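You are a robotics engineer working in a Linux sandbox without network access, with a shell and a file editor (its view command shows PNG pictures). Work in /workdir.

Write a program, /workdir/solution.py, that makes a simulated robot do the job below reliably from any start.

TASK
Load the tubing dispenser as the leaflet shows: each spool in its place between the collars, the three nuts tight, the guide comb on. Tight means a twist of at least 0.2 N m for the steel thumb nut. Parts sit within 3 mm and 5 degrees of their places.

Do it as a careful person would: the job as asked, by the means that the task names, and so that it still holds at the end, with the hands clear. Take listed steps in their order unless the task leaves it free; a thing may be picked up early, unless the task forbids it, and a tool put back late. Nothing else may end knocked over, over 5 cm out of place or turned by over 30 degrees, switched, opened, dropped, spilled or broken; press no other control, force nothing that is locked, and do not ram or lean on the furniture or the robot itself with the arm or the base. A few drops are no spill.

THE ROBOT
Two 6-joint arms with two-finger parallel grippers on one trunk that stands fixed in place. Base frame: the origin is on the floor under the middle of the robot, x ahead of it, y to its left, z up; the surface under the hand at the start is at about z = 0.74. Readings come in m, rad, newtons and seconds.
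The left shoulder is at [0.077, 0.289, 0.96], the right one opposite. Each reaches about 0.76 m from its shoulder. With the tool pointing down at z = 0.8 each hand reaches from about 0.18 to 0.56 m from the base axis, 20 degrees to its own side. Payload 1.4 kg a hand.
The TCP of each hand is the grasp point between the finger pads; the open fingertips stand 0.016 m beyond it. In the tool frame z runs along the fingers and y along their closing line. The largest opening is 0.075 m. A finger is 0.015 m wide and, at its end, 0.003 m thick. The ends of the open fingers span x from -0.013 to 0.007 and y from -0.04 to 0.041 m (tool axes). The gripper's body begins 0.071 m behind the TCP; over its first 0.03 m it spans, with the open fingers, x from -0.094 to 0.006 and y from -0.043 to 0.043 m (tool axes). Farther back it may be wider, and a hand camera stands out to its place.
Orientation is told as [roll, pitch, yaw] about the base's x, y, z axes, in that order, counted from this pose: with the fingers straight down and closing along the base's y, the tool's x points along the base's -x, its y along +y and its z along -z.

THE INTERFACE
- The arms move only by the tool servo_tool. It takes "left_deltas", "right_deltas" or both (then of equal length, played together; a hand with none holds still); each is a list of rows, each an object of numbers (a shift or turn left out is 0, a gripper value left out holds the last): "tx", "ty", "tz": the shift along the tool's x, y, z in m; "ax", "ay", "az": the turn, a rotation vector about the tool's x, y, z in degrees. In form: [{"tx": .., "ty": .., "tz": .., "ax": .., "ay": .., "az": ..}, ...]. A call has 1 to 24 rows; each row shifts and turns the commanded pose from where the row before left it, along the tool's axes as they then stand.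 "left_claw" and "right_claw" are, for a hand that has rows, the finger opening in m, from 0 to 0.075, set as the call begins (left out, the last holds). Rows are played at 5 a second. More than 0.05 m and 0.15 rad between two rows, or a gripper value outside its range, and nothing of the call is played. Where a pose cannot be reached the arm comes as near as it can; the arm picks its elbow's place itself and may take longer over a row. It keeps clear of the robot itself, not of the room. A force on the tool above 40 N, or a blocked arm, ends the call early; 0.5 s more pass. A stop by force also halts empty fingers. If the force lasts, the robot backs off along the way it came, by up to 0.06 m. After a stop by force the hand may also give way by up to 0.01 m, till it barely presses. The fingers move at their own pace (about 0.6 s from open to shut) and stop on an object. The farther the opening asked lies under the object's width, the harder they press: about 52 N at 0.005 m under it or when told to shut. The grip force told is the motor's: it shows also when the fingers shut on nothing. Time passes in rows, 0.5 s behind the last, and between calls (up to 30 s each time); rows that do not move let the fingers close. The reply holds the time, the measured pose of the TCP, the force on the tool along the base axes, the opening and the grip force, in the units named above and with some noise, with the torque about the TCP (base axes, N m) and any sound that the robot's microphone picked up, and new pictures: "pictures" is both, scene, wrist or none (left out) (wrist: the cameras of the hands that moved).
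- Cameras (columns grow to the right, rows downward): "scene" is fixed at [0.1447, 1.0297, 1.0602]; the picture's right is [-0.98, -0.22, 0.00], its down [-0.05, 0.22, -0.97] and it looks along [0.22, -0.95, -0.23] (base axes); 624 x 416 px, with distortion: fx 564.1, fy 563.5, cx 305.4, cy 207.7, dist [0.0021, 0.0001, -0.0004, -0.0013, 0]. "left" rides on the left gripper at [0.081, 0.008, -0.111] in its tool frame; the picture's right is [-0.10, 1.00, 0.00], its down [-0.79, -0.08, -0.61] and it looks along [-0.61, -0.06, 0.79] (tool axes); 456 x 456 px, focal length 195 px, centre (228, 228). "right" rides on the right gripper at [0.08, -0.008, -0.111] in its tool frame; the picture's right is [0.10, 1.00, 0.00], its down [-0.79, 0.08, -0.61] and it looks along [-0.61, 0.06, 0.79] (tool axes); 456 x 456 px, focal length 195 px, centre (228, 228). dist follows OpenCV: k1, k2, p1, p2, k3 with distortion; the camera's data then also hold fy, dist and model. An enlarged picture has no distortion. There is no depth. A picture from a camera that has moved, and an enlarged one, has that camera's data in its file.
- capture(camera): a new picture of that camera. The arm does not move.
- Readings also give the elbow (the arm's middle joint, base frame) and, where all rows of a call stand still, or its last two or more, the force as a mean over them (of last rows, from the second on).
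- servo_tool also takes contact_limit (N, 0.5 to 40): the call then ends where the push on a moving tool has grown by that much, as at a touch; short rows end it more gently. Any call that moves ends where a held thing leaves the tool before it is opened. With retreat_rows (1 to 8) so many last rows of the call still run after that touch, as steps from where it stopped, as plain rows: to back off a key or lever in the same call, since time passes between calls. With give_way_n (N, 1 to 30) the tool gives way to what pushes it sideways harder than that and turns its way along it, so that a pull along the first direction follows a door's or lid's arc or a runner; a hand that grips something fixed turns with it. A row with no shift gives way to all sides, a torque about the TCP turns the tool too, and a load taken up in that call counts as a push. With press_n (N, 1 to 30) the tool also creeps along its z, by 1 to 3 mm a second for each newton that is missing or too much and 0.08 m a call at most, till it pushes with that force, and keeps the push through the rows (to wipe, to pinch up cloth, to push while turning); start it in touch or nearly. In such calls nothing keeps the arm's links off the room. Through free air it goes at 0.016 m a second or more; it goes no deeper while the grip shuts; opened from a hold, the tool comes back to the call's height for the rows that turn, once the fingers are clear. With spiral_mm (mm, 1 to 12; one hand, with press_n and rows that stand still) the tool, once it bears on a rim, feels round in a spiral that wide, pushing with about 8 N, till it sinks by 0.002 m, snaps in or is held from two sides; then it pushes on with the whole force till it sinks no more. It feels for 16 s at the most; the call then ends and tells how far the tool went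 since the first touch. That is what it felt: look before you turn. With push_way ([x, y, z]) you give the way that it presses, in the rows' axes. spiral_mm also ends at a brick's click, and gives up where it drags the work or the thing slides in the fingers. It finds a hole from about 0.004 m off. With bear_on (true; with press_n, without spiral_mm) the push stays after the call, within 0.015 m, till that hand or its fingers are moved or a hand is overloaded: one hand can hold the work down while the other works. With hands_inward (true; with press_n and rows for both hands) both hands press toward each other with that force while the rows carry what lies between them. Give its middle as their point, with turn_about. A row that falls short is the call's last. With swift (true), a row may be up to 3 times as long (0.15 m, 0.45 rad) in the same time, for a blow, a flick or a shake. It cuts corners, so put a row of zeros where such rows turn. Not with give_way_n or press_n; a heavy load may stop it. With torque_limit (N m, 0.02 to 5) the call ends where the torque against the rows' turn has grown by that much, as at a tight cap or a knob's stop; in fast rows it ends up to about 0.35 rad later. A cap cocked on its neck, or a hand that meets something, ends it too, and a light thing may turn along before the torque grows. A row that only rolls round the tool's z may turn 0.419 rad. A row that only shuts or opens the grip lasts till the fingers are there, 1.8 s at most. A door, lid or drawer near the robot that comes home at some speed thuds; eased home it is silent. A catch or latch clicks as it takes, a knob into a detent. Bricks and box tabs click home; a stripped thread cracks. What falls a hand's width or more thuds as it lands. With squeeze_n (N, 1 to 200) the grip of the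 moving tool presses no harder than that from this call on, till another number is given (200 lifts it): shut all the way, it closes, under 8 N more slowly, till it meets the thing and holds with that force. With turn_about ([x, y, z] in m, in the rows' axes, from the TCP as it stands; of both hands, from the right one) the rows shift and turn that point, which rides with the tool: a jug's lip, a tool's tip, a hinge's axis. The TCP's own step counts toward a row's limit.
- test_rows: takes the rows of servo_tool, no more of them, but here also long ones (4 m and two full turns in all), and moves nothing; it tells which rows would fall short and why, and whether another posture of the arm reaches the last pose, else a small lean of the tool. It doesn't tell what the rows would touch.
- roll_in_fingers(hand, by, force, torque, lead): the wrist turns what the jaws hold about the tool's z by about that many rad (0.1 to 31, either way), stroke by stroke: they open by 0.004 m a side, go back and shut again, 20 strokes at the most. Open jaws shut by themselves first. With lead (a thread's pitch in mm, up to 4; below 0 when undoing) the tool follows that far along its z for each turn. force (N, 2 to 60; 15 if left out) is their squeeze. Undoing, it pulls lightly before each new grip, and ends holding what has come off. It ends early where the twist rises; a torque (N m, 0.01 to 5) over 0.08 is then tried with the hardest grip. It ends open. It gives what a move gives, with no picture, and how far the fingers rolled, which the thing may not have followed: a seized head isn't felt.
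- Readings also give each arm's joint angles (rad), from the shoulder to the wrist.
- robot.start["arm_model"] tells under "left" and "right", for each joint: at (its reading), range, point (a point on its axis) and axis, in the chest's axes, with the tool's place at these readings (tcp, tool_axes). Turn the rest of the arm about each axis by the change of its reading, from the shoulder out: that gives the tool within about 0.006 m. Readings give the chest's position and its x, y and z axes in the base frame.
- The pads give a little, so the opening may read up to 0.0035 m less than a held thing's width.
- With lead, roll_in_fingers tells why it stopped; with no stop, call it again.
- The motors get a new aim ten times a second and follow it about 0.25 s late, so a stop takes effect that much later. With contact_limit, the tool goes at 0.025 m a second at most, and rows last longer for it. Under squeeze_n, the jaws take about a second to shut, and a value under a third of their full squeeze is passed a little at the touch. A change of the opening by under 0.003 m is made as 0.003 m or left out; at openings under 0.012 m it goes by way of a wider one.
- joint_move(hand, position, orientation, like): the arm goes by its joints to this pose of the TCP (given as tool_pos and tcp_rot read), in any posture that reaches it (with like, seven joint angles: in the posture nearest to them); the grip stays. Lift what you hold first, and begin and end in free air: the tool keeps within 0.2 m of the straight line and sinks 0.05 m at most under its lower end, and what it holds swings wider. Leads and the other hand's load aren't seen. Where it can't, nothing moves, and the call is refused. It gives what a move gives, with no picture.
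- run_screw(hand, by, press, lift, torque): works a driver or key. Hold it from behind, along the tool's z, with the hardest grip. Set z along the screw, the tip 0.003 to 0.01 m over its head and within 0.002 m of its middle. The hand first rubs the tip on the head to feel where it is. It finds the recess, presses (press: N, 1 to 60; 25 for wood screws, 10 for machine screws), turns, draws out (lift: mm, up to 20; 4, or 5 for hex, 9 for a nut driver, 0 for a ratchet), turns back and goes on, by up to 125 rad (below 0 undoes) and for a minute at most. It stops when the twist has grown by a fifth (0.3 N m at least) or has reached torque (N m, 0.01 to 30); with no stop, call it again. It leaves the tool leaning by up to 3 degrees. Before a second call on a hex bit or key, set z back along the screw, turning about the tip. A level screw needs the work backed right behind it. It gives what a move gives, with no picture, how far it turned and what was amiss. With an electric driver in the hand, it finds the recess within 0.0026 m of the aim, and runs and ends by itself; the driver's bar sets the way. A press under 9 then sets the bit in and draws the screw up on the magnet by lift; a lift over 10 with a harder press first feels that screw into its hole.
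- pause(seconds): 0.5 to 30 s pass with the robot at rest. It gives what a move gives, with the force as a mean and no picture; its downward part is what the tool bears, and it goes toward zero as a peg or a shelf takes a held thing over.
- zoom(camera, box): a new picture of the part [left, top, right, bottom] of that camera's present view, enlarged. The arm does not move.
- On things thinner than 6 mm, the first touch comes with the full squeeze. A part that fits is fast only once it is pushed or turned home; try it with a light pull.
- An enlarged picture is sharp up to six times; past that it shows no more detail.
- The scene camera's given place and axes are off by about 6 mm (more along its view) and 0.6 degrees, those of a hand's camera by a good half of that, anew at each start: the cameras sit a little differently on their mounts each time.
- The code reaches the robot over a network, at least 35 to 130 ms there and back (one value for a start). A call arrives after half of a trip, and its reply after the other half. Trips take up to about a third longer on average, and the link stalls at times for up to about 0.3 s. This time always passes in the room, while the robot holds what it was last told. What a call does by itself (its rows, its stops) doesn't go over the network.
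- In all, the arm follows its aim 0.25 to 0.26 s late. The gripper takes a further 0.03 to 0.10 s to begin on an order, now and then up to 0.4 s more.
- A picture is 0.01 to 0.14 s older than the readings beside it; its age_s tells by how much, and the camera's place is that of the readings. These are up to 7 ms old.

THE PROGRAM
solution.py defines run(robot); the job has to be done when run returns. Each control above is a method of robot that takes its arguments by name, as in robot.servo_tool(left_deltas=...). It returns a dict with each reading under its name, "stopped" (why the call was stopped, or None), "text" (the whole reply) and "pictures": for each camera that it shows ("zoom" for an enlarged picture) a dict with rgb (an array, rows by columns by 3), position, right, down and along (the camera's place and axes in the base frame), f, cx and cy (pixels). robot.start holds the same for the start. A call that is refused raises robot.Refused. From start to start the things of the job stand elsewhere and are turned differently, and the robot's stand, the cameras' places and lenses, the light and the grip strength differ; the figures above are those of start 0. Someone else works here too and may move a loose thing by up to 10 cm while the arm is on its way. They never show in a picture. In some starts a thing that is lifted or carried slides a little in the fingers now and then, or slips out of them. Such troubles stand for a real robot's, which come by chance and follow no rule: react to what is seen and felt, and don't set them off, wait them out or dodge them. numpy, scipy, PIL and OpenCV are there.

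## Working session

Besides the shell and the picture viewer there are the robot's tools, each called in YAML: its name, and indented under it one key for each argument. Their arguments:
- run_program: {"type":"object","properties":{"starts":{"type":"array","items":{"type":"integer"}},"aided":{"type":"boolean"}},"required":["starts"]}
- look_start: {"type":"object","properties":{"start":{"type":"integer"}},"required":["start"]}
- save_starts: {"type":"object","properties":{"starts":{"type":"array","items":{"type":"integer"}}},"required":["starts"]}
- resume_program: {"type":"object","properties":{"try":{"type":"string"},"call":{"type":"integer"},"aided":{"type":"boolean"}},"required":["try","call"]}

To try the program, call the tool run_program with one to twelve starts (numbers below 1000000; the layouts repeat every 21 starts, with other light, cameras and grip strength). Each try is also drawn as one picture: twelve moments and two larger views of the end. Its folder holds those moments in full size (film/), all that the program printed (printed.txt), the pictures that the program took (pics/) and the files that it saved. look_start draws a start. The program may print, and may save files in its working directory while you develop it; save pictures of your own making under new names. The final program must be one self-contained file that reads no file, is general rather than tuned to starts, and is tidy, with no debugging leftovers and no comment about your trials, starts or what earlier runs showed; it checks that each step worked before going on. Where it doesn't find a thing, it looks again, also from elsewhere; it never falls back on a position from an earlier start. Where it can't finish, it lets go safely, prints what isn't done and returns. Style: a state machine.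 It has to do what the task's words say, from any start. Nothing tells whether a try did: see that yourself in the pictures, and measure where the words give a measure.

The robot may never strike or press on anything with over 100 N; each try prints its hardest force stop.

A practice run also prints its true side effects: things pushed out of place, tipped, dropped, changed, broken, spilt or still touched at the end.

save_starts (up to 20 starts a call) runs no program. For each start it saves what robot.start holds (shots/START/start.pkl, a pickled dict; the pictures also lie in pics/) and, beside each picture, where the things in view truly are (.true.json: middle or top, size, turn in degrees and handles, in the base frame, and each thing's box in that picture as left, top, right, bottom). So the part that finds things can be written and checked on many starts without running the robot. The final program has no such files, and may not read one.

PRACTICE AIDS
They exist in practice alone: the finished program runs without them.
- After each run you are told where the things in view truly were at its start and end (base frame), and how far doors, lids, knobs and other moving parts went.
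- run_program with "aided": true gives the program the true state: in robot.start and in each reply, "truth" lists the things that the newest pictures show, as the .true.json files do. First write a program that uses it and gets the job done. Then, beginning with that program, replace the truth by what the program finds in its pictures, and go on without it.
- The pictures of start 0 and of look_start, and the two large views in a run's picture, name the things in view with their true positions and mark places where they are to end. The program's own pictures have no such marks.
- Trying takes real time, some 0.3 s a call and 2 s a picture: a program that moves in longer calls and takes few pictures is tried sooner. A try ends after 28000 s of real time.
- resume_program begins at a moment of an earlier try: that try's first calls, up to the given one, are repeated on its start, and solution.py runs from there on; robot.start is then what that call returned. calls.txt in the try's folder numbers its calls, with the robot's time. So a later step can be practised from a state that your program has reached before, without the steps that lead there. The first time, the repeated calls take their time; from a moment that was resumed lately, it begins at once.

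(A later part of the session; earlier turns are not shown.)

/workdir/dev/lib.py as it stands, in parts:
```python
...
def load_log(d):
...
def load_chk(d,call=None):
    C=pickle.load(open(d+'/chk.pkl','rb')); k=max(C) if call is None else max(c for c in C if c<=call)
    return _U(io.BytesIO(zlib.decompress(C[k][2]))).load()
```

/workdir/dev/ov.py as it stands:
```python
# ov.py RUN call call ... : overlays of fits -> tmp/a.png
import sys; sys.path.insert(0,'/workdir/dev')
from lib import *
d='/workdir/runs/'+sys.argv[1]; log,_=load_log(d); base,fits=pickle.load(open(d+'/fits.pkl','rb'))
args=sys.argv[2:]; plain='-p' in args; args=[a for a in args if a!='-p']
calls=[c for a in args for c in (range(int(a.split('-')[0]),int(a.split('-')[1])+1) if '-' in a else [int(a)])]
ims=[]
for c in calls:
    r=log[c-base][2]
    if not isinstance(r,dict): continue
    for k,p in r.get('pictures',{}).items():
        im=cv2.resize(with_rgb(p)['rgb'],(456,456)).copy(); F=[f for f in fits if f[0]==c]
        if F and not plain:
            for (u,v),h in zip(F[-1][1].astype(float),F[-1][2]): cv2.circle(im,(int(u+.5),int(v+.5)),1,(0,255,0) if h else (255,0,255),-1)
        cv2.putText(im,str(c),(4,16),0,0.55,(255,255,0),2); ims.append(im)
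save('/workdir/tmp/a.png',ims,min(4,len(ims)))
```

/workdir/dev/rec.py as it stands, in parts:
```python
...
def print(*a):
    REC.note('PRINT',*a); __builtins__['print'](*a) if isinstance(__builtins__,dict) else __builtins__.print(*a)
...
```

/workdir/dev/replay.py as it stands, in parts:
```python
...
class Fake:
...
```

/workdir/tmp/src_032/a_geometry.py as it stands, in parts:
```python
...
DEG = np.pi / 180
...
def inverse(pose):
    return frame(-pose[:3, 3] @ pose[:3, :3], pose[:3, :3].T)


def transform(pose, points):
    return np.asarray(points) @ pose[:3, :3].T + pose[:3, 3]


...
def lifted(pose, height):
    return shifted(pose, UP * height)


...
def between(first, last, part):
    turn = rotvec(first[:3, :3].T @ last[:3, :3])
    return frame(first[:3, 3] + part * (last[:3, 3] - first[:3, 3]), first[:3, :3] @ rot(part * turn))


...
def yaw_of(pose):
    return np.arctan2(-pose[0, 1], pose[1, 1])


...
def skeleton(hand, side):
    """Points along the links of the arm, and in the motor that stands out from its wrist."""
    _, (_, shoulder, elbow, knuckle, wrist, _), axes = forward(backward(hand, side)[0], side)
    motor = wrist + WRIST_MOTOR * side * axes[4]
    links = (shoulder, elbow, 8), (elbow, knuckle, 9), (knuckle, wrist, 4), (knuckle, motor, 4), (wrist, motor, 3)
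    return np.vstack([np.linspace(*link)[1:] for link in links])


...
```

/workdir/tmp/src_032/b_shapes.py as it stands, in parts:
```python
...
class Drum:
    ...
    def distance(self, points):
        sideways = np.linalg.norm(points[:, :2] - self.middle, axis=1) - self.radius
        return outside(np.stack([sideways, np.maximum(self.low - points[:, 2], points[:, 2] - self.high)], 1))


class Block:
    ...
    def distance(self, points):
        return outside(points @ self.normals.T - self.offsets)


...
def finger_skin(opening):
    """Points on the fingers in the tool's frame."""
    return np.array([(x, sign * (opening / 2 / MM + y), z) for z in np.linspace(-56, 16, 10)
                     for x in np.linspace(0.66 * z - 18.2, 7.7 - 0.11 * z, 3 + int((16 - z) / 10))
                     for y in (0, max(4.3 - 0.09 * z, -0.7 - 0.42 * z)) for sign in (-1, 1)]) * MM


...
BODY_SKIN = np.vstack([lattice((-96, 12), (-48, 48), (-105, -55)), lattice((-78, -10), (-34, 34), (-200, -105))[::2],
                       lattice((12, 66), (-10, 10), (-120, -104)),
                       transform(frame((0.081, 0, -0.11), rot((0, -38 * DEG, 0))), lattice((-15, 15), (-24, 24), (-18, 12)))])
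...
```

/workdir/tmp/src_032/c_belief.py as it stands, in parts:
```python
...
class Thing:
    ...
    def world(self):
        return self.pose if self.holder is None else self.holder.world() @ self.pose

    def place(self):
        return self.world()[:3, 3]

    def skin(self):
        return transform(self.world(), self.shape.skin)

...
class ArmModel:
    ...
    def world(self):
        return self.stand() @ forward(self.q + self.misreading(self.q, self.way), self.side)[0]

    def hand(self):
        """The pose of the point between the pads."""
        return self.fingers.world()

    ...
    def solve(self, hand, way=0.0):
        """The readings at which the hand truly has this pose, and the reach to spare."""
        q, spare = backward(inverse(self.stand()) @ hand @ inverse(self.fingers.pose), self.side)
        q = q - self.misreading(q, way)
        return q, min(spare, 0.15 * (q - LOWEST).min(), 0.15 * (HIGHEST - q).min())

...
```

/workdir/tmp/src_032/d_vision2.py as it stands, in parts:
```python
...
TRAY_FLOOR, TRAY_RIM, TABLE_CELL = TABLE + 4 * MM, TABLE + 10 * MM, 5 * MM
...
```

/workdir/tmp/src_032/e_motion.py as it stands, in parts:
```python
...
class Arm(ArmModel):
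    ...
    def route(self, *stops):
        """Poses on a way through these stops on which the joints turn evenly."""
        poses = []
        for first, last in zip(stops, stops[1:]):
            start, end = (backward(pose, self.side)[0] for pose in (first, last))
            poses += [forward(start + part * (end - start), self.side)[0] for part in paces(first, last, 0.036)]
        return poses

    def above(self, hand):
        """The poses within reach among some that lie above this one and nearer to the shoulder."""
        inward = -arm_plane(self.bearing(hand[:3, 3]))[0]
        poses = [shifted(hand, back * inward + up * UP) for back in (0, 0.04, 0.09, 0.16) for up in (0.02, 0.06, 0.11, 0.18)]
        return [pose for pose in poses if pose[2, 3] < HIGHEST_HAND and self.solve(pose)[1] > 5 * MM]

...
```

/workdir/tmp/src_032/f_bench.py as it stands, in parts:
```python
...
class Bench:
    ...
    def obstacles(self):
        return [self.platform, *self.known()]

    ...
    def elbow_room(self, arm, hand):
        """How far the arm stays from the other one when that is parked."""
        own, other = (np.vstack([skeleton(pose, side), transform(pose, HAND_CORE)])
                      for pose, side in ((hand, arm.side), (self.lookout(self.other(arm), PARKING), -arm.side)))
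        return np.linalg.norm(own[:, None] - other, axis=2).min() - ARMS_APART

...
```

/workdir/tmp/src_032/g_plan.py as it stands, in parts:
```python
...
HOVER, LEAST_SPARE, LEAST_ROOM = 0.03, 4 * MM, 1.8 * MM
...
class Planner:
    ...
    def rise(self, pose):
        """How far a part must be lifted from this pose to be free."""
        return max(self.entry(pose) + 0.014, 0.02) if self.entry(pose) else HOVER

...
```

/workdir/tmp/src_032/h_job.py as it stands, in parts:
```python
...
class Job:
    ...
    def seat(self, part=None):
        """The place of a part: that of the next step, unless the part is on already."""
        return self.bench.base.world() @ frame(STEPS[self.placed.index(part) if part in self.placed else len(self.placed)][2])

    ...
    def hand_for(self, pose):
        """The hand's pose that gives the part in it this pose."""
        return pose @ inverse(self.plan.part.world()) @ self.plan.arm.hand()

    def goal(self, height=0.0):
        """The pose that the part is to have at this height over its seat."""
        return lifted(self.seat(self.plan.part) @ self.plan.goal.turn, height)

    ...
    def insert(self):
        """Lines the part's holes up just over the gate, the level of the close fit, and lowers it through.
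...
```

```bash
cd /workdir; cat src/a_geometry.py; cat dev/rec.py; cat dev/replay.py; cat dev/sh.sh; ls runs | tail -22
```

```text
"""Loads the tubing dispenser as its leaflet shows.

The arms are soft and their readings are degrees off, so all fine work is steered by the hand
cameras: one Kalman filter holds the errors of both arms and the poses of all things, and is
corrected by fitting the things' edges to each picture. A state machine takes the leaflet's
steps one by one, and checks each before it goes on.
"""
import contextlib
import functools
import itertools

import cv2
import numpy as np

MM = 0.001
DEG = np.pi / 180
UP = np.array([0.0, 0.0, 1.0])
TABLE = 0.74


# ---------------------------------------------------------------- frames (4 x 4 matrices)

def rot(vector):
    return cv2.Rodrigues(np.array(vector, float))[0]


def rotvec(matrix):
    return cv2.Rodrigues(np.ascontiguousarray(matrix[:3, :3]))[0].ravel()


def frame(place=(0, 0, 0), axes=np.eye(3)):
    pose = np.eye(4)
    pose[:3, :3], pose[:3, 3] = axes, place
    return pose


def standing(x, y, z, yaw=0.0):
    return frame((x, y, z), rot(UP * yaw))


def inverse(pose):
    return frame(-pose[:3, 3] @ pose[:3, :3], pose[:3, :3].T)


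def transform(pose, points):
    return np.asarray(points) @ pose[:3, :3].T + pose[:3, 3]


def shifted(pose, shift):
    return frame(pose[:3, 3] + shift, pose[:3, :3])


def lifted(pose, height):
    return shifted(pose, UP * height)


def turned(pose, vector, about):
    turn = rot(vector)
    return frame(about + turn @ (pose[:3, 3] - about), turn @ pose[:3, :3])


def between(first, last, part):
    turn = rotvec(first[:3, :3].T @ last[:3, :3])
    return frame(first[:3, 3] + part * (last[:3, 3] - first[:3, 3]), first[:3, :3] @ rot(part * turn))


def gap(first, last):
    """Distance and angle between two poses."""
    return length(last[:3, 3] - first[:3, 3]), length(rotvec(first[:3, :3].T @ last[:3, :3]))


def length(vector):
    return float(np.linalg.norm(vector))


def wrap(angle, period=2 * np.pi):
    return (angle + period / 2) % period - period / 2


def yaw_of(pose):
    return np.arctan2(-pose[0, 1], pose[1, 1])


def lean_of(pose):
    return np.arccos(np.clip(pose[2, 2], -1, 1))


def hand_axes(yaw, tilt):
    """Tool axes with a level closing line and the fingers tilted from straight down toward yaw."""
    return rot(UP * yaw) @ rot((0, -tilt, 0)) @ np.diag([-1.0, 1.0, -1.0])


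def twists(points, axes):
    """Velocity at the origin and spin (6 x n) of unit turns about these axes through these points."""
    return np.concatenate([np.cross(points, axes), axes], axis=-1).T


def free_twists(pose, axes):
    """Twists of the shifts along, and the turns about, these axes at the origin of pose."""
    return np.hstack([np.vstack([axes, np.zeros((3, 3))]), twists(pose[:3, 3], axes.T)])


# ---------------------------------------------------------------- kinematics of one arm

SHOULDER = np.array([0.06, 0.3, 0.96])
SHOULDER_OUT, UPPER_ARM, FOREARM, WRIST, ELBOW_BEND = 0.02, 0.264, 0.2522, 0.0741, 0.2402
WRIST_TO_TCP, WRIST_MOTOR = np.array([0.0439, 0.0, 0.1662]), 0.056
LOWEST = np.array([-2.583, -1.536, 0.035, -1.536, 0.035, -2.059])
HIGHEST = np.array([3.019, 2.059, 3.054, 1.536, 3.107, 2.059])
LINK_WEIGHTS = np.array([13.7, 9.8, 4.4, 3.9, 5.9])


def arm_plane(azimuth):
    cos, sin = np.cos(azimuth), np.sin(azimuth)
    return np.array([cos, sin, 0.0]), np.array([-sin, cos, 0.0])


def forward(q, side):
    """Tool pose, and a point on and the direction of each joint's axis; side is 1 on the left."""
    out, across = arm_plane(-side * q[0])

    def ray(angle):
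        return np.sin(angle) * out + np.cos(angle) * UP

    root = SHOULDER * (1, side, 1)
    shoulder = root + SHOULDER_OUT * out
    elbow = shoulder + UPPER_ARM * ray(q[1])
    knuckle = elbow + FOREARM * ray(q[1] + q[2] - ELBOW_BEND)
    pitch = q[1] + q[2] + q[3]
    wrist = knuckle + WRIST * ray(pitch)
    swing = side * ray(pitch - np.pi / 2)
    axes = (rot(swing * (q[4] - np.pi / 2)) @ np.stack([-side * swing, across, ray(pitch)], 1)
            @ rot(-side * q[5] * UP))
    return (frame(wrist + axes @ WRIST_TO_TCP, axes),
            np.array([root, shoulder, elbow, knuckle, wrist, wrist]),
            np.array([-side * UP, across, across, across, swing, -side * axes[:, 2]]))


def backward(pose, side):
    """Joint angles for a tool pose, and how much farther the arm could stretch."""
    axes = pose[:3, :3]
    wrist = pose[:3, 3] - axes @ WRIST_TO_TCP - SHOULDER * (1, side, 1)
    azimuth = np.arctan2(wrist[1], wrist[0])
    out, across = arm_plane(azimuth)
    pitch = np.arctan2(axes[:, 2] @ out, axes[2, 2]) % (2 * np.pi)
    along, normal = np.sin(pitch) * out + np.cos(pitch) * UP, np.sin(pitch) * UP - np.cos(pitch) * out
    swing = np.arcsin(np.clip(axes[:, 2] @ across, -1, 1))
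    far, high = wrist @ out - SHOULDER_OUT - WRIST * np.sin(pitch), wrist[2] - WRIST * np.cos(pitch)
    span = np.hypot(far, high)
    bend = np.arccos(np.clip((span ** 2 - UPPER_ARM ** 2 - FOREARM ** 2) / (2 * UPPER_ARM * FOREARM), -1, 1))
    raised = np.arctan2(far, high) - np.arctan2(FOREARM * np.sin(bend), UPPER_ARM + FOREARM * np.cos(bend))
    roll = (rot(normal * swing) @ np.stack([-normal, across, along], 1)).T @ axes
    q = np.array([-side * azimuth, raised, bend + ELBOW_BEND, pitch - raised - bend - ELBOW_BEND,
                  np.pi / 2 + side * swing, -side * np.arctan2(roll[1, 0], roll[0, 0])])
    return q, UPPER_ARM + FOREARM - span


def skeleton(hand, side):
    """Points along the links of the arm, and in the motor that stands out from its wrist."""
    _, (_, shoulder, elbow, knuckle, wrist, _), axes = forward(backward(hand, side)[0], side)
    motor = wrist + WRIST_MOTOR * side * axes[4]
    links = (shoulder, elbow, 8), (elbow, knuckle, 9), (knuckle, wrist, 4), (knuckle, motor, 4), (wrist, motor, 3)
    return np.vstack([np.linspace(*link)[1:] for link in links])


def gravity_torques(q, side):
    pose, points, axes = forward(q, side)
    centres = np.vstack([(points[1:4] + points[2:5]) / 2, points[4] + np.outer([0.02, 0.075], pose[:3, 2])])
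    levers = centres[None] - points[:, None]
    torques = levers[..., 0] * axes[:, 1:2] - levers[..., 1] * axes[:, :1]
    return (np.triu(torques, -1) * LINK_WEIGHTS).sum(1)



# ---- dev recorder
import pickle as _pk, traceback as _tb, time as _time, os as _os, sys as _sys, base64 as _b64, zlib as _zl, io as _io
np.set_printoptions(precision=1,suppress=True,linewidth=220)
class Rec:
    def __init__(s,robot):
        s._r=robot; s.start=robot.start; s.Refused=robot.Refused; s.log=[('start',{},s._strip(robot.start))]; s.notes=[]; s.truth=robot.start.get('truth'); s.lines=[]; s.base=0; s.fits=[]; s.chk={}
    def n(s): return s.base+len(s.log)-1
    def note(s,*a):
        s.lines.append('[%d] '%s.n()+' '.join(('%.2f'%x if isinstance(x,float) else str(x)) for x in a))
    def load(s,arm): p=arm.load(); return p and p.kind
    def _strip(s,r):
        r=dict(r); r.pop('arm_model',None)
        if 'pictures' in r: r['pictures']={k:{a:b for a,b in p.items() if a!='rgb'} for k,p in r['pictures'].items()}
        return r
    def __getattr__(s,n):
        if n.startswith('__'): raise AttributeError(n)
        f=getattr(s._r,n)
        def g(**kw):
            try: r=f(**kw)
            except s.Refused as e:
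                s.log.append((n,kw,str(e))); s.note('REFUSED',str(e)); raise
            s.log.append((n,kw,s._strip(r)))
            if r.get('truth'): s.truth=r['truth']
            if r.get('stopped'): s.note('STOPPED',r['stopped'])
            for l in r.get('text','').split('\n'):
                if 'sound' in l or 'heard' in l: s.note('SOUND',l)
            return r
        return g
_fit=View.fit
def _fit2(self,things,others,sought=()):
    r=_fit(self,things,others,sought)
    if hasattr(self,'last'):
        e,h=self.last; REC.fits.append((REC.n(),e.pixels.astype(np.float16),(h>0.4)))
    if sought: REC.note('   fit',' '.join('%s %.2f/%d'%(t.kind,*r[t]) for t in r if t in sought),'|',' '.join('%s %.2f/%d'%(t.kind[:5],*r[t]) for t in r if t not in sought and r[t][1] and r[t][0]<0.42))
    return r
View.fit=_fit2
class _P(_pk.Pickler):
    def persistent_id(s,o):
        if o is REC: return 'robot'
        if isinstance(o,Shape):
            for k,v in SHAPES.items(): 
                if v is o: return 'shape:'+k
        if o is PLATFORM: return 'class:PLATFORM'
        if isinstance(o,type) and globals().get(o.__name__) is o: return 'class:'+o.__name__
class _U(_pk.Unpickler):
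    def persistent_load(s,p):
        return REC if p=='robot' else SHAPES[p[6:]] if p.startswith('shape:') else globals()[p[6:]]
def _dump(job):
    st=job.state; job.state=st.__name__; keep=[a.reply for a in job.bench.arms]
    for a in job.bench.arms: a.reply=REC._strip(a.reply)
    f=_io.BytesIO(); _P(f).dump(job); job.state=st
    for a,k in zip(job.bench.arms,keep): a.reply=k
    return _zl.compress(f.getvalue())
def print(*a):
    REC.note('PRINT',*a); __builtins__['print'](*a) if isinstance(__builtins__,dict) else __builtins__.print(*a)
RESUME=None; STOP=lambda job: False; HOOK=None
def run(robot):
    global REC
    REC=Rec(robot); t0=_time.time(); job=None
    try:
        if RESUME:
            REC.base=RESUME[0]; job=_U(_io.BytesIO(_zl.decompress(_b64.b64decode(RESUME[1])))).load(); job.state=getattr(job,job.state)
        else: job=Job(REC)
        REC.job=job
        if HOOK: HOOK(job)
        while job.state is not None and not STOP(job):
            nm=REC.state=job.state.__name__; p=job.plan
            REC.note('==',nm,len(job.placed),*((p.part.kind,p.arm.name,'tilt %.0f'%(180-lean_of(p.grasp.hand)/DEG),'merit %.2f'%p.merit,p.aim,(p.goal.pose[:2,3]*100) if p.aim!='seat' else '','lean %.0f'%(lean_of(p.goal.pose)/DEG),p.grasp.hand[1,3]*1000) if nm=='approach' else ()))
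            if nm in ('choose','tighten','carry','start_nut','recover','gauge_nut','approach'): REC.chk[REC.n()]=(nm,len(job.placed),_dump(job))
            job.state=job.step() if hasattr(job,'step') else job.state()
        if job.state is not None: REC.chk[REC.n()]=(job.state.__name__,len(job.placed),_dump(job))
    except Exception: print(_tb.format_exc()[-700:])
    _pk.dump((REC.log,REC.notes),open('log.pkl','wb')); _pk.dump((REC.base,REC.fits),open('fits.pkl','wb')); _pk.dump(REC.chk,open('chk.pkl','wb')); open('notes.txt','w').write('\n'.join(REC.lines)+'\n')
    print('placed',len(job.placed) if job else 0,'tight',len(job.tight),'calls',REC.n(),'real %.0f s'%(_time.time()-t0))
# replay(run, call): job at the checkpoint, wired to a robot that gives the logged replies
import sys; sys.path.insert(0,'/workdir/dev')
import lib
from lib import *
class Done(Exception): pass
class Fake:
    class Refused(Exception): pass
    def __init__(s,log,k,last,quiet=False): s.log,s.k,s.last=log,k,last; s.notes=[]; s.state=''; s.quiet=quiet
    def n(s): return s.k
    def load(s,a): return None
    def note(s,*a):
        if not s.quiet: print('[%d]'%s.k,*a)
    def __getattr__(s,n):
        if n.startswith('__'): raise AttributeError(n)
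        def g(**kw):
            if s.k>=s.last: raise Done()
            s.k+=1; name,_,r=s.log[s.k]
            assert name==n,(s.k,name,n)
            r=dict(r); r['pictures']={k:with_rgb(p) for k,p in r.get('pictures',{}).items()}
            return r
        return g
def replay(run,call,last,quiet=False):
    d='/workdir/runs/'+run; log,_=load_log(d); C=pickle.load(open(d+'/chk.pkl','rb')); k=max(c for c in C if c<=call)
    job=load_chk(d,k); f=Fake(log,k,last,quiet); lib.REC=f; job.robot=f
    for a in job.bench.arms: a.robot=f
    job.state=getattr(job,job.state); return job,f
def go(job):
    try: job.run()
    except Done: pass
def model(view,things,others,k=2):
    im=cv2.resize(view.rgb,None,fx=k,fy=k,interpolation=cv2.INTER_CUBIC); e=Edges(view,things,others)
    for u,v in e.pixels: cv2.circle(im,(int((u+.5)*k),int((v+.5)*k)),1,(0,255,0),-1)
    return im
#!/bin/bash
awk -v a=$2 -v b=$3 '{n=substr($1,2)+0; if(n>=a&&n<=b)print}' /workdir/runs/$1/notes.txt | sed -E 's/[a-z ]+ 0\.00\/0//g' | grep -v "   way\|   slid 1" | cut -c1-${4:-150}
031_start1
031_start10
031_start15
031_start16
031_start17
031_start2
031_start3
031_start4
031_start5
031_start7
031_start8
032_start0
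032_start10
032_start15
032_start18
032_start23
032_start30
032_start37
032_start39
032_start7
032_start9
033_start18
```

```bash
cd /workdir; grep -n "PRINT\|STOPPED\|SOUND" runs/032_start0/notes.txt | cut -c1-150; grep "== approach" runs/032_start0/notes.txt | tail -8; grep "PRINT\|STOPPED\|SOUND" runs/032_start15/notes.txt | cut -c1-150;  grep "PRINT\|STOPPED\|SOUND" runs/032_start39/notes.txt | cut -c1-150; grep "PRINT\|STOPPED\|SOUND" runs/032_start18/notes.txt | cut -c1-150
```

```text
710:[560] STOPPED stopped in row 19 (left hand): the held thing left the tool; the commanded pose is now the measured one
711:[560] PRINT Step 20: the left arm was stopped in row 19 (left hand): the held thing left the tool; the commanded pose is now the measured one.
727:[572] STOPPED stopped in row 19 (right hand): the held thing left the tool; the commanded pose is now the measured one
728:[572] PRINT Step 20: the right arm was stopped in row 19 (right hand): the held thing left the tool; the commanded pose is now the measured one.
817:[646] PRINT Step 20: the left arm has no clear way.
855:[681] PRINT Step 20: the right arm has no clear way.
891:[713] PRINT Step 20: the left arm has no clear way.
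929:[748] PRINT Step 20: the right arm has no clear way.
965:[780] PRINT Step 20: the left arm has no clear way.
1003:[815] PRINT Step 20: the right arm has no clear way.
1008:[822] PRINT Not done. Not in place: comb. Nuts not tight: 0.
[364] == approach 18 nut right tilt 25 merit 1.24 seat  lean 0 0.00
[619] == approach 19 comb left tilt 5 merit 0.18 aside [30. 24.] lean 0 0.00
[637] == approach 19 comb left tilt 40 merit 0.56 seat  lean 0 0.00
[670] == approach 19 comb right tilt 50 merit 0.44 aside [56.  0.] lean 0 0.00
[704] == approach 19 comb left tilt 40 merit 0.26 seat  lean 0 0.00
[737] == approach 19 comb right tilt 50 merit 0.08 aside [52. -4.] lean 0 0.00
[771] == approach 19 comb left tilt 40 merit -0.04 seat  lean 0 0.00
[804] == approach 19 comb right tilt 50 merit -0.28 aside [54. -4.] lean 0 0.00
[177] PRINT Step 9: the spacer is not where it was.
[527] STOPPED stopped in row 24 (left hand): the held thing left the tool; the commanded pose is now the measured one
[527] PRINT Step 20: the left arm was stopped in row 24 (left hand): the held thing left the tool; the commanded pose is now the measured one.
[640] PRINT Step 20: the right arm has no clear way.
[646] PRINT Step 20: the comb does not stand where it was set down.
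[686] PRINT Step 20: no comb is to be found.
[725] PRINT Step 20: no comb is to be found.
[764] PRINT Step 20: no comb is to be found.
[803] PRINT Step 20: no comb is to be found.
[805] PRINT Not done. Not in place: comb. Nuts not tight: 0.
[274] PRINT Step 12: the left hand does not get to its goal.
[295] PRINT Step 12: the left hand does not get to its goal.
[492] PRINT Step 19: the nut is not in its place.
[533] PRINT Step 19: no nut is to be found.
[574] PRINT Step 19: no nut is to be found.
[615] PRINT Step 19: no nut is to be found.
[656] PRINT Step 19: no nut is to be found.
[697] PRINT Step 19: no nut is to be found.
[699] PRINT Not done. Not in place: nut, comb. Nuts not tight: 3.
[314] PRINT Step 13: the right hand does not get to its goal.
[553] PRINT Step 20: the left hand does not get to its goal.
[561] PRINT Step 20: the right hand does not get to its goal.
[569] PRINT Step 20: the left hand does not get to its goal.
[577] PRINT Step 20: the left hand does not get to its goal.
[586] PRINT Step 20: the right hand does not get to its goal.
[594] PRINT Step 20: the left hand does not get to its goal.
[598] PRINT Not done. Not in place: comb. Nuts not tight: 2.
```

```bash
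cd /workdir; cat src/c_belief.py; python3 - <<'E'
import sys; sys.path.insert(0,'dev')
from lib import *
for run,k in (('032_start18',544),('032_start7',391)):
    log,_=load_log('runs/'+run)
    for j in (k-1,k,k+1):
        n,kw,r=log[j]
        print(j,n,{a:(b if not isinstance(b,list) else len(b)) for a,b in kw.items()}, [l for l in r['text'].split('\n') if 'reach' in l], [a for a in r if 'reach' in a], r.get('left_joint angles'), r.get('right_joint angles'))
E
```

```text
# ---------------------------------------------------------------- what is believed of arms and things

class Belief:
    """The joint covariance of the errors of all members: arms and things."""

    def __init__(self):
        self.cov, self.members = np.zeros((0, 0)), []

    def enrol(self, member, sigmas):
        known = len(self.cov)
        self.cov = np.pad(self.cov, (0, len(sigmas)))
        self.members.append(member)
        member.index = np.arange(known, len(self.cov))
        self.renew(member.index, sigmas)

    def renew(self, index, sigmas, keep=0.0):
        """Lets these errors keep only a part of what is known of them, and adds this much doubt."""
        self.cov[index, :] *= keep
        self.cov[:, index] *= keep
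        self.cov[index, index] += np.square(sigmas)

    def correct(self, step):
        for member in self.members:
            member.correct(step[member.index])

    def snapshot(self):
        return self.cov.copy(), [dict(vars(member)) for member in self.members]

    def restore(self, snapshot):
        self.cov = snapshot[0].copy()
        for member, state in zip(self.members, snapshot[1]):
            vars(member).update(state)


RESTING = np.array([4 * MM, 4 * MM, 0.15 * MM, 0.05 * DEG, 0.05 * DEG, 2 * DEG])


class Thing:
    """A rigid thing; its pose is told in the robot's frame, or in that of the arm or thing that holds it."""

    def __init__(self, belief, kind, shape):
        self.belief, self.kind, self.shape, self.colour = belief, kind, shape, None
        self.pose, self.holder, self.known = np.eye(4), None, False
        belief.enrol(self, RESTING)

    def settle(self, pose, sigmas=RESTING, holder=None):
        self.pose = pose if holder is None else inverse(holder.world()) @ pose
        self.holder, self.known = holder, True
        self.belief.renew(self.index, sigmas)

    def doubt(self, sigmas):
        self.belief.renew(self.index, sigmas, keep=1.0)

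    def correct(self, step):
        self.pose = frame(self.pose[:3, 3] + step[:3], rot(step[3:]) @ self.pose[:3, :3])

    def world(self):
        return self.pose if self.holder is None else self.holder.world() @ self.pose

    def place(self):
        return self.world()[:3, 3]

    def skin(self):
        return transform(self.world(), self.shape.skin)

    def distance(self, points):
        local = transform(inverse(self.world()), points)
        return min(solid.distance(local).min() for solid in self.shape.solids)

    def twists(self):
        """How the thing moves with each error of the belief."""
        if self.holder is None:
            matrix, axes = np.zeros((6, len(self.belief.cov))), np.eye(3)
        else:
            matrix, axes = self.holder.twists(), self.holder.world()[:3, :3]
        matrix[:, self.index] = free_twists(self.world(), axes)
        return matrix


CAMERA_MOUNTS = {"left": frame((0.0803, 0.008, -0.1103), rot((-0.4964, -0.5476, 1.6018))),
                 "right": frame((0.0807, -0.008, -0.1101), rot((-0.5332, -0.4842, 1.4155)))}
OFFSET, LOCAL, BACKLASH, SAG, STAND, MOUNT = (slice(6 * i, 6 * i + 6) for i in range(6))
LOCAL_SIGMA = 0.09 * DEG
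USUAL_ERRORS = np.concatenate([
    np.array([0, 0, 0, 1.5, 0, 0]) * DEG, np.zeros(6), np.array([-15, -4, -1, -3, -9, -6]) * DEG / 100,
    np.array([0, 0.05, 0.05, 0.4, 1, 0]) * DEG, [6 * MM, 0, 0, 0, -0.4 * DEG, 0], np.zeros(6)])
ERROR_SIGMAS = np.concatenate([
    np.array([0.7, 1, 1, 2.2, 1.6, 1.6]) * DEG, np.full(6, LOCAL_SIGMA), np.full(6, 0.04 * DEG),
    np.array([0.01, 0.05, 0.1, 0.4, 0.6, 0.01]) * DEG,
    [8 * MM, 4 * MM, 4 * MM], [0.4 * DEG] * 3, [3 * MM] * 3, [0.3 * DEG] * 3])


class ArmModel:
    """Where an arm truly is, given its joint readings and the errors learnt so far."""

    def __init__(self, belief, name):
        self.belief, self.name, self.side = belief, name, 1 if name == "left" else -1
        self.errors, self.way = USUAL_ERRORS.copy(), np.zeros(6)
        self.q, self.opening, self.reply = None, 0.075, None
        belief.enrol(self, ERROR_SIGMAS)
        self.fingers = Thing(belief, "fingers", finger_shape(self.opening))

    def read(self, reply):
        q = np.delete(reply[self.name + "_joint angles"], 2)
        pose, points, axes = forward(q, self.side)
        levers = np.cross(axes, pose[:3, 3] - points)
        q += levers @ np.linalg.solve(levers.T @ levers + 0.01 * np.eye(3), reply[self.name + "_tool_pos"] - pose[:3, 3])
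        if self.q is not None and np.abs(q - self.q).max() > 0.0025:
            keep = 0.9 * np.exp(-length(q - self.q) / 0.6)
            self.errors[LOCAL] *= keep
            self.belief.renew(self.index[LOCAL], np.full(6, LOCAL_SIGMA * np.sqrt(1 - keep ** 2)), keep)
            self.way = np.clip(self.way + (q - self.q) / 0.003, -1, 1)
        self.q, self.opening, self.reply = q, reply[self.name + "_opening"], reply

    def correct(self, step):
        self.errors = self.errors + step

    def doubt(self):
        self.belief.renew(self.index[LOCAL], np.full(6, 3 * LOCAL_SIGMA), keep=1.0)

    def misreading(self, q, way):
        errors = self.errors
        return errors[OFFSET] + errors[LOCAL] + errors[BACKLASH] * way + errors[SAG] * gravity_torques(q, self.side)

    def stand(self):
        errors = self.errors[STAND]
        return turned(frame(errors[:3]), errors[3:], SHOULDER * (1, self.side, 1))

    def world(self):
        return self.stand() @ forward(self.q + self.misreading(self.q, self.way), self.side)[0]

    def hand(self):
        """The pose of the point between the pads."""
        return self.fingers.world()

    def mount(self):
        errors = self.errors[MOUNT]
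        return turned(shifted(CAMERA_MOUNTS[self.name], errors[:3]), errors[3:],
                      CAMERA_MOUNTS[self.name][:3, 3] + errors[:3])

    def camera(self):
        return self.world() @ self.mount()

    def solve(self, hand, way=0.0):
        """The readings at which the hand truly has this pose, and the reach to spare."""
        q, spare = backward(inverse(self.stand()) @ hand @ inverse(self.fingers.pose), self.side)
        q = q - self.misreading(q, way)
        return q, min(spare, 0.15 * (q - LOWEST).min(), 0.15 * (HIGHEST - q).min())

    def twists(self, of_camera=False):
        _, points, axes = forward(self.q + self.misreading(self.q, self.way), self.side)
        joints = twists(points, axes)
        matrix = np.zeros((6, len(self.belief.cov)))
        matrix[:, self.index] = np.hstack([
            joints, joints, joints * self.way, joints * gravity_torques(self.q, self.side),
            free_twists(frame(points[0]), np.eye(3)), free_twists(self.camera(), self.world()[:3, :3]) * of_camera])
        return matrix


543 servo_tool {'left_deltas': 1} [] [] [0.37, 0.74, 0.0, 1.141, 0.822, 1.504, -0.096] [-0.073, -0.204, 0.0, 1.986, 1.19, 1.578, -0.051]
544 servo_tool {'left_deltas': 1, 'left_claw': 0.045} ["left hand out of reach, approached as far as the arm can: row 1 (row 1: the arm can't take that pose from this posture; short by 0.0 m and 0.052 rad)"] ['left hand out of reach, approached as far as the arm can'] [0.372, 0.742, 0.0, 1.141, 0.82, 1.506, -0.091] [-0.073, -0.204, 0.0, 1.986, 1.19, 1.578, -0.051]
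545 servo_tool {'left_deltas': 5} [] [] [0.393, 0.744, 0.0, 0.953, 0.998, 1.607, 0.113] [-0.073, -0.204, 0.0, 1.986, 1.19, 1.578, -0.051]
390 servo_tool {'right_deltas': 3} [] [] [-0.119, -0.054, 0.0, 1.881, 1.293, 1.557, -0.033] [0.592, 0.349, 0.0, 1.707, 0.925, 2.007, 1.122]
391 servo_tool {'right_deltas': 1, 'right_claw': 0.045} ["right hand out of reach, approached as far as the arm can: row 1 (row 1: the arm can't take that pose from this posture; short by 0.0 m and 0.052 rad)"] ['right hand out of reach, approached as far as the arm can'] [-0.119, -0.054, 0.0, 1.881, 1.293, 1.557, -0.033] [0.592, 0.351, 0.0, 1.705, 0.927, 2.007, 1.122]
392 servo_tool {'right_deltas': 3} [] [] [-0.119, -0.056, 0.0, 1.881, 1.293, 1.557, -0.033] [0.59, 0.361, 0.0, 1.597, 1.054, 2.007, 1.117]
```

```bash
cd /workdir; python3 - <<'E'
import sys,glob,os; sys.path.insert(0,'dev')
from lib import *
for d in sorted(glob.glob('runs/03[012]_*')+glob.glob('runs/02[789]_*')):
    if not os.path.exists(d+'/log.pkl'): continue
    try: log,_=load_log(d)
    except Exception as e: print(d,e); continue
    for j,(n,kw,r) in enumerate(log):
        if isinstance(r,dict) and 'out of reach' in r.get('text',''):
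            print(d[5:],j,{a:(b if not isinstance(b,list) else len(b)) for a,b in kw.items()}, [l[50:170] for l in r['text'].split('\n') if 'reach' in l])
E
```

```text
028_start0 53 {'left_deltas': 21} ['rm can: row 20 (row 20: the arm would meet the other arm; short by 0.016 m and 0.035 rad)']
032_start18 544 {'left_deltas': 1, 'left_claw': 0.045} ["rm can: row 1 (row 1: the arm can't take that pose from this posture; short by 0.0 m and 0.052 rad)"]
032_start18 552 {'left_deltas': 10} ["rm can: row 10 (row 10: the arm can't take that pose from this posture; short by 0.002 m and 0.052 rad)"]
032_start18 553 {'left_deltas': 5} ["rm can: row 1 (row 1: the arm can't take that pose from this posture; short by 0.006 m and 0.0 rad)"]
032_start18 555 {'left_deltas': 13} ["rm can: row 1 (row 1: the arm can't take that pose from this posture; short by 0.025 m and 0.052 rad)"]
032_start18 557 {'right_deltas': 16} ['arm can: row 11 (row 11: the arm would meet the other arm; short by 0.041 m and 0.087 rad)']
032_start18 561 {'right_deltas': 24} ['arm can: row 3 (row 3: joint 4 at its end (1 is at the shoulder); short by 0.011 m and 0.017 rad)']
032_start18 563 {'right_deltas': 21} ['arm can: row 1 (row 1: joint 4 at its end (1 is at the shoulder); short by 0.045 m and 0.087 rad)']
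032_start18 565 {'left_deltas': 24} ["rm can: row 1 (row 1: the arm can't take that pose from this posture; short by 0.046 m and 0.087 rad)"]
032_start18 568 {'left_deltas': 9} ["rm can: row 1 (row 1: the arm can't take that pose from this posture; short by 0.003 m and 0.105 rad)"]
032_start18 569 {'left_deltas': 7} ["rm can: row 1 (row 1: the arm can't take that pose from this posture; short by 0.013 m and 0.122 rad)"]
032_start18 571 {'right_deltas': 24} ['arm can: row 1 (row 1: joint 4 at its end (1 is at the shoulder); short by 0.014 m and 0.122 rad)']
032_start18 573 {'left_deltas': 18} ["rm can: row 1 (row 1: the arm can't take that pose from this posture; short by 0.013 m and 0.087 rad)"]
032_start18 576 {'left_deltas': 9} ["rm can: row 1 (row 1: the arm can't take that pose from this posture; short by 0.003 m and 0.105 rad)"]
032_start18 577 {'left_deltas': 5} ["rm can: row 1 (row 1: the arm can't take that pose from this posture; short by 0.014 m and 0.035 rad)"]
032_start18 579 {'left_deltas': 16} ["rm can: row 1 (row 1: the arm can't take that pose from this posture; short by 0.032 m and 0.052 rad)"]
032_start18 581 {'right_deltas': 23} ['arm can: row 1 (row 1: joint 4 at its end (1 is at the shoulder); short by 0.013 m and 0.122 rad)']
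032_start18 584 {'right_deltas': 9} ['arm can: row 1 (row 1: joint 4 at its end (1 is at the shoulder); short by 0.009 m and 0.105 rad)']
032_start18 585 {'right_deltas': 24} ['arm can: row 1 (row 1: joint 4 at its end (1 is at the shoulder); short by 0.038 m and 0.087 rad)']
032_start18 588 {'right_deltas': 21} ['arm can: row 4 (row 4: joint 4 at its end (1 is at the shoulder); short by 0.039 m and 0.07 rad)']
032_start18 590 {'left_deltas': 24} ["rm can: row 1 (row 1: the arm can't take that pose from this posture; short by 0.045 m and 0.087 rad)"]
032_start18 593 {'left_deltas': 9} ["rm can: row 1 (row 1: the arm can't take that pose from this posture; short by 0.001 m and 0.105 rad)"]
032_start18 594 {'left_deltas': 7} ["rm can: row 1 (row 1: the arm can't take that pose from this posture; short by 0.013 m and 0.122 rad)"]
032_start18 596 {'right_deltas': 24} ['arm can: row 1 (row 1: joint 4 at its end (1 is at the shoulder); short by 0.011 m and 0.122 rad)']
032_start18 598 {'left_deltas': 18} ["rm can: row 1 (row 1: the arm can't take that pose from this posture; short by 0.013 m and 0.105 rad)"]
032_start7 391 {'right_deltas': 1, 'right_claw': 0.045} ["arm can: row 1 (row 1: the arm can't take that pose from this posture; short by 0.0 m and 0.052 rad)"]
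032_start7 576 {'right_deltas': 7} ['arm can: row 7 (row 7: joint 4 at its end (1 is at the shoulder); short by 0.004 m and 0.017 rad)']
```

```bash
cd /workdir; dev/sh.sh 032_start0 606 682 170; cat dev/lib.py | head -40
```

```text
[606]    fit base 0.93/182 | white 0.40/15
[608]    fit  | 
[610]    fit base 0.89/53 | 
[613]    fit base 0.94/181 | 
[615]    fit base 0.91/185 | 
[617]    fit  | 
[619]    fit base 0.95/110 | white 0.00/1
[619] == approach 19 comb left tilt 5 merit 0.18 aside [30. 24.] lean 0 0.00
[622]    fit comb 0.78/281 | 
[622]    confirm comb [78.3]
[626]    land [ 0.8 -0.1] high [-0.7]
[626] == pick 19
[628] == set_aside 19
[632]    fit comb 0.37/267 | 
[632]    fit comb 0.37/267 | 
[632]    confirm comb [36.9 34. ]
[633]    fit comb 0.85/272 | 
[633]    fit comb 0.85/272 | base 0.35/55
[633]    fit comb 0.84/290 | base 0.35/55
[633]    fit comb 0.86/272 | base 0.35/55
[633]    fit comb 0.86/272 | base 0.35/55
[633]    fit comb 0.86/272 | base 0.35/55
[633]    fit comb 0.86/272 | base 0.35/55
[633]    fit comb 0.22/276 | 
[633]    fit comb 0.37/302 | base 0.35/55
[633]    fit comb 0.84/290 | base 0.35/55
[633]    fit comb 0.86/272 | base 0.35/55
[633]    fit comb 0.85/272 | base 0.35/55
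[633]    fit comb 0.33/263 | nut 0.00/1
[633]    confirm comb [85.2 82.2 80.9 82.9 82.8 83.2 82.8 18.6 34.1 80.9 82.8 82.5 30.2]
[633]    slid 5 [9.6 1.5]
[637]    fit comb 0.82/311 | 
[637]    confirm comb [82.1]
[637] == choose 19
[637] == approach 19 comb left tilt 40 merit 0.56 seat  lean 0 0.00
[640]    fit comb 0.94/281 | brass 0.29/7 spool 0.39/47 spool 0.30/26
[640]    confirm comb [93.9]
[642]    fit comb 0.93/280 | spool 0.40/28 spool 0.35/27 space 0.33/3
[642]    confirm comb [92.7]
[643]    land [-0.3 -0.6] high [-0.7]
[643] == pick 19
[646]    fit comb 0.92/266 | 
[646]    confirm comb [92.1]
[646] == carry 19
[646] PRINT Step 20: the left arm has no clear way.
[646] == recover 19
[647] == put_back 19
[652]    fit comb 0.94/280 | spool 0.36/31
[652]    confirm comb [93.9]
[652] == choose 19
[655]    fit base 0.93/130 | 
[657]    fit base 0.96/182 | white 0.41/17
[659]    fit  | 
[661]    fit base 0.77/53 | spool 0.33/23
[664]    fit base 0.95/180 | white 0.39/18
[666]    fit base 0.91/185 | white 0.36/11
[668]    fit  | 
[670]    fit base 0.97/111 | 
[670] == approach 19 comb right tilt 50 merit 0.44 aside [56.  0.] lean 0 0.00
[675]    fit comb 0.89/242 | 
[675]    confirm comb [89.2]
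[677]    fit comb 0.75/230 | 
[677]    confirm comb [74.7]
[678]    land [0.5 1.6] high [-2.3]
[678] == pick 19
[681]    fit comb 0.76/225 | 
[681]    confirm comb [76.3]
[681] == set_aside 19
[681] PRINT Step 20: the right arm has no clear way.
[681] == recover 19
[682] == put_back 19
import glob, sys, pickle, time
import numpy as np, cv2
np.set_printoptions(precision=2,suppress=True,linewidth=220)
for _f in sorted(glob.glob('/workdir/src/*.py')): exec(compile(open(_f).read(),_f,'exec'),globals())
def draw(view,k=2):
    im=cv2.resize(view.rgb,None,fx=k,fy=k,interpolation=cv2.INTER_CUBIC)
    if hasattr(view,'last'):
        e,h=view.last
        for (u,v),w in zip(e.pixels,h): cv2.circle(im,(int((u+.5)*k),int((v+.5)*k)),1,(0,255,0) if w>0.4 else (255,0,0),-1)
    return im
def save(name,ims,cols=2):
    ims=list(ims)
    while len(ims)%cols: ims.append(np.zeros_like(ims[0]))
    cv2.imwrite(name,np.vstack([np.hstack(ims[i:i+cols]) for i in range(0,len(ims),cols)])[...,::-1])
def kind_of(name):
    for k,v in (('brass','brass collar'),('spacer','spacer'),('white','white collar'),('spool','spool'),('nut','nut'),('bar','bar'),('comb','comb')):
        if k in name: return v
from PIL import Image
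import os
def load_log(d):
    log,notes=pickle.load(open(d+'/log.pkl','rb'))
    fs=sorted(glob.glob(d+'/pics/*.png'),key=lambda f:int(os.path.basename(f).split('_')[0]))
    for i,(n,kw,r) in enumerate(log):
        if isinstance(r,dict):
            for k,p in r.get('pictures',{}).items():
                f=next((f for f in fs if f.endswith('_'+k+'.png')),None); p['file']=f
                if f: fs.remove(f)
    return log,notes
def with_rgb(p):
    p=dict(p); p['rgb']=np.array(Image.open(p['file']).convert('RGB')); return p
import io, zlib
class _U(pickle.Unpickler):
    def persistent_load(s,p): return None if p=='robot' else SHAPES[p[6:]] if p.startswith('shape:') else globals()[p[6:]]
def load_chk(d,call=None):
    C=pickle.load(open(d+'/chk.pkl','rb')); k=max(C) if call is None else max(c for c in C if c<=call)
    return _U(io.BytesIO(zlib.decompress(C[k][2]))).load()
```

```bash
cd /workdir; cat > tmp/nw.py <<'E'
import sys; sys.path.insert(0,'dev')
from replay import *
import lib
run,call=sys.argv[1],int(sys.argv[2])
d='runs/'+run; C=pickle.load(open(d+'/chk.pkl','rb')); print([(k,v[0]) for k,v in C.items() if abs(k-call)<12])
job=load_chk(d,call); lib.REC=Fake(None,0,0,True)
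b=job.bench; arm=job.plan.arm; part=arm.load()
start=arm.hand(); goal=job.hand_for(job.goal(job.planner.rise(job.seat()))) if job.plan.aim=='seat' else job.hand_for(lifted(job.plan.goal.pose,HOVER))
load=transform(inverse(start),part.skin())
print('base',b.base.place(),yaw_of(b.base.world())/DEG,'start',start[:3,3],'goal',goal[:3,3], 'q',arm.solve(start),arm.solve(goal))
def parts(hand):
    body=transform(hand,BODY_SKIN)
    def who(p,ign=(),most=0.03):
        r=[(t.distance(p),t.kind) for t in b.obstacles() if t not in ign and t.holder not in b.arms]
        m=min(r); return '%s %.0f'%(m[1],m[0]*1000)
    return 'z %.0f | body %s | fingers %s | load %s | elbow %.0f | links %s | spare %.0f'%((body[:,2].min()-TRAY_RIM)*1000,who(body),who(transform(hand,finger_skin(arm.opening))),who(transform(hand,load)),b.elbow_room(arm,hand)*1000,who(skeleton(hand,arm.side),[b.platform]),arm.solve(hand)[1]*1000)
print('start',parts(start)); print('goal',parts(goal))
for nm,h in (('s',start),('m',between(start,goal,.5)),('g',goal)):
    for s in arm.above(h): print(nm,s[:3,3],parts(s))
print('direct')
for p in arm.route(start,goal): print(p[:3,3],parts(p))
E
python3 tmp/nw.py 032_start0 646; python3 dev/ov.py 032_start0 640 646
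```

```text
[(637, 'approach'), (646, 'recover'), (652, 'choose')]
base [0.38 0.08 0.74] 0.5298084330100082 start [0.3  0.25 0.8 ] goal [0.33 0.08 0.81] q (array([-0.07,  0.24,  2.41,  0.54,  0.84, -1.67]), np.float64(0.05760419633532094)) (array([0.85, 0.28, 2.34, 0.01, 2.03, 0.72]), np.float64(0.10733482743846387))
start z 66 | body bar 41 | fingers base 48 | load platform 10 | elbow 463 | links bar 159 | spare 58
goal z 75 | body platform 2 | fingers spool 16 | load spool 14 | elbow 242 | links nut 132 | spare 107
s [0.3  0.25 0.82] z 86 | body nut 53 | fingers spool 63 | load platform 10 | elbow 461 | links nut 169 | spare 58
s [0.3  0.25 0.86] z 126 | body nut 80 | fingers spool 63 | load platform 10 | elbow 457 | links nut 191 | spare 58
s [0.3  0.25 0.91] z 176 | body platform 115 | fingers bar 72 | load platform 17 | elbow 456 | links nut 225 | spare 58
s [0.3  0.25 0.98] z 246 | body platform 169 | fingers nut 111 | load nut 78 | elbow 457 | links nut 282 | spare 32
s [0.26 0.26 0.82] z 86 | body platform 44 | fingers platform 53 | load platform -29 | elbow 469 | links bar 185 | spare 47
s [0.26 0.26 0.86] z 126 | body platform 53 | fingers platform 61 | load platform -29 | elbow 466 | links nut 207 | spare 47
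s [0.26 0.26 0.91] z 176 | body platform 91 | fingers platform 79 | load platform 14 | elbow 465 | links nut 238 | spare 48
s [0.26 0.26 0.98] z 246 | body platform 147 | fingers platform 124 | load platform 84 | elbow 465 | links nut 292 | spare 23
s [0.22 0.27 0.82] z 86 | body platform -5 | fingers platform 4 | load platform -29 | elbow 483 | links bar 216 | spare 28
s [0.22 0.27 0.86] z 126 | body platform 22 | fingers platform 19 | load platform -36 | elbow 480 | links bar 235 | spare 28
s [0.22 0.27 0.91] z 176 | body platform 64 | fingers platform 38 | load platform 14 | elbow 476 | links nut 264 | spare 29
m [0.32 0.16 0.82] z 90 | body platform 17 | fingers spool 16 | load spool 4 | elbow 374 | links nut 141 | spare 57
m [0.32 0.16 0.86] z 130 | body platform 28 | fingers spool 16 | load spool 5 | elbow 370 | links nut 172 | spare 71
m [0.32 0.16 0.91] z 180 | body platform 74 | fingers nut 34 | load bar 10 | elbow 369 | links nut 212 | spare 92
m [0.32 0.16 0.98] z 250 | body platform 140 | fingers nut 84 | load nut 63 | elbow 370 | links nut 273 | spare 129
m [0.28 0.18 0.82] z 90 | body platform -18 | fingers platform 48 | load platform 22 | elbow 392 | links nut 165 | spare 36
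m [0.28 0.18 0.86] z 130 | body platform 15 | fingers spool 54 | load platform 22 | elbow 388 | links nut 196 | spare 52
m [0.28 0.18 0.91] z 180 | body platform 65 | fingers nut 70 | load platform 29 | elbow 388 | links nut 236 | spare 76
m [0.28 0.18 0.98] z 250 | body platform 135 | fingers nut 108 | load nut 83 | elbow 389 | links nut 292 | spare 116
m [0.24 0.21 0.82] z 90 | body platform -25 | fingers platform 4 | load platform -22 | elbow 418 | links nut 202 | spare 14
m [0.24 0.21 0.86] z 130 | body platform 15 | fingers platform 28 | load platform -22 | elbow 414 | links nut 228 | spare 33
m [0.24 0.21 0.91] z 180 | body platform 65 | fingers platform 64 | load platform 18 | elbow 414 | links nut 265 | spare 61
m [0.24 0.21 0.98] z 250 | body platform 135 | fingers platform 117 | load platform 88 | elbow 412 | links nut 321 | spare 103
m [0.17 0.24 0.86] z 130 | body platform 15 | fingers platform -11 | load platform -32 | elbow 442 | links nut 281 | spare 22
m [0.17 0.24 0.91] z 180 | body platform 65 | fingers platform 33 | load platform 18 | elbow 441 | links nut 312 | spare 53
m [0.17 0.24 0.98] z 250 | body platform 135 | fingers platform 103 | load platform 88 | elbow 442 | links spool 357 | spare 62
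g [0.33 0.08 0.83] z 95 | body platform 2 | fingers spool 15 | load spool 14 | elbow 242 | links nut 146 | spare 112
g [0.33 0.08 0.87] z 135 | body platform 26 | fingers spool 17 | load spool 14 | elbow 242 | links nut 175 | spare 123
g [0.33 0.08 0.92] z 185 | body platform 75 | fingers nut 36 | load nut 30 | elbow 243 | links nut 215 | spare 142
g [0.33 0.08 0.99] z 255 | body platform 143 | fingers nut 89 | load nut 70 | elbow 243 | links nut 276 | spare 115
g [0.3  0.1  0.83] z 95 | body platform -15 | fingers spool 44 | load base 41 | elbow 268 | links nut 164 | spare 88
g [0.3  0.1  0.87] z 135 | body platform 20 | fingers spool 44 | load spool 44 | elbow 268 | links nut 195 | spare 100
g [0.3  0.1  0.92] z 185 | body platform 70 | fingers nut 62 | load spool 56 | elbow 267 | links nut 234 | spare 120
g [0.3  0.1  0.99] z 255 | body platform 140 | fingers nut 105 | load nut 88 | elbow 267 | links nut 292 | spare 112
g [0.26 0.14 0.83] z 95 | body platform -20 | fingers platform 40 | load base 65 | elbow 303 | links nut 194 | spare 61
g [0.26 0.14 0.87] z 135 | body platform 20 | fingers platform 55 | load spool 83 | elbow 298 | links nut 220 | spare 75
g [0.26 0.14 0.92] z 185 | body platform 70 | fingers platform 91 | load platform 87 | elbow 297 | links nut 258 | spare 98
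g [0.26 0.14 0.99] z 255 | body platform 140 | fingers nut 131 | load nut 117 | elbow 295 | links nut 313 | spare 101
g [0.2  0.18 0.83] z 95 | body platform -20 | fingers platform -8 | load platform 30 | elbow 334 | links nut 242 | spare 30
g [0.2  0.18 0.87] z 135 | body platform 20 | fingers platform 18 | load platform 30 | elbow 334 | links nut 263 | spare 48
g [0.2  0.18 0.92] z 185 | body platform 70 | fingers platform 53 | load platform 38 | elbow 335 | links nut 295 | spare 75
g [0.2  0.18 0.99] z 255 | body platform 140 | fingers platform 114 | load platform 98 | elbow 333 | links nut 346 | spare 73
direct
[0.3  0.25 0.8 ] z 67 | body bar 37 | fingers base 47 | load platform 9 | elbow 461 | links bar 156 | spare 63
[0.3  0.25 0.8 ] z 69 | body bar 26 | fingers base 42 | load platform 8 | elbow 455 | links bar 145 | spare 80
[0.3  0.24 0.79] z 74 | body bar 14 | fingers base 37 | load platform 8 | elbow 446 | links nut 129 | spare 98
[0.3  0.24 0.79] z 77 | body bar 7 | fingers base 33 | load platform 9 | elbow 437 | links nut 114 | spare 99
[0.3  0.24 0.79] z 78 | body bar -0 | fingers base 30 | load platform 13 | elbow 428 | links nut 100 | spare 100
[0.3  0.23 0.79] z 79 | body bar -2 | fingers base 26 | load platform 19 | elbow 419 | links nut 89 | spare 101
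[0.31 0.22 0.79] z 82 | body bar -4 | fingers spool 21 | load base 17 | elbow 409 | links nut 81 | spare 101
[0.31 0.21 0.79] z 85 | body white collar -5 | fingers spool 14 | load base 10 | elbow 399 | links nut 77 | spare 102
[0.31 0.2  0.79] z 86 | body white collar -5 | fingers spool 8 | load base 4 | elbow 384 | links nut 77 | spare 103
[0.31 0.19 0.79] z 84 | body bar -6 | fingers spool 4 | load base 1 | elbow 364 | links nut 81 | spare 103
[0.32 0.18 0.79] z 82 | body bar -6 | fingers spool -0 | load base 1 | elbow 344 | links nut 88 | spare 104
[0.32 0.16 0.79] z 81 | body bar -6 | fingers spool 1 | load base -0 | elbow 324 | links nut 96 | spare 105
[0.32 0.15 0.79] z 81 | body nut -3 | fingers spool 3 | load base 3 | elbow 305 | links nut 98 | spare 105
[0.32 0.13 0.8 ] z 82 | body nut -1 | fingers spool 12 | load base 4 | elbow 286 | links nut 103 | spare 106
[0.33 0.11 0.8 ] z 79 | body nut 1 | fingers spool 18 | load base 4 | elbow 268 | links nut 113 | spare 106
[0.33 0.09 0.81] z 76 | body platform 2 | fingers spool 15 | load base 6 | elbow 251 | links nut 125 | spare 107
[0.33 0.08 0.81] z 75 | body platform 3 | fingers spool 16 | load spool 14 | elbow 244 | links nut 131 | spare 107
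[0.33 0.08 0.81] z 75 | body platform 2 | fingers spool 16 | load spool 14 | elbow 242 | links nut 132 | spare 107
```

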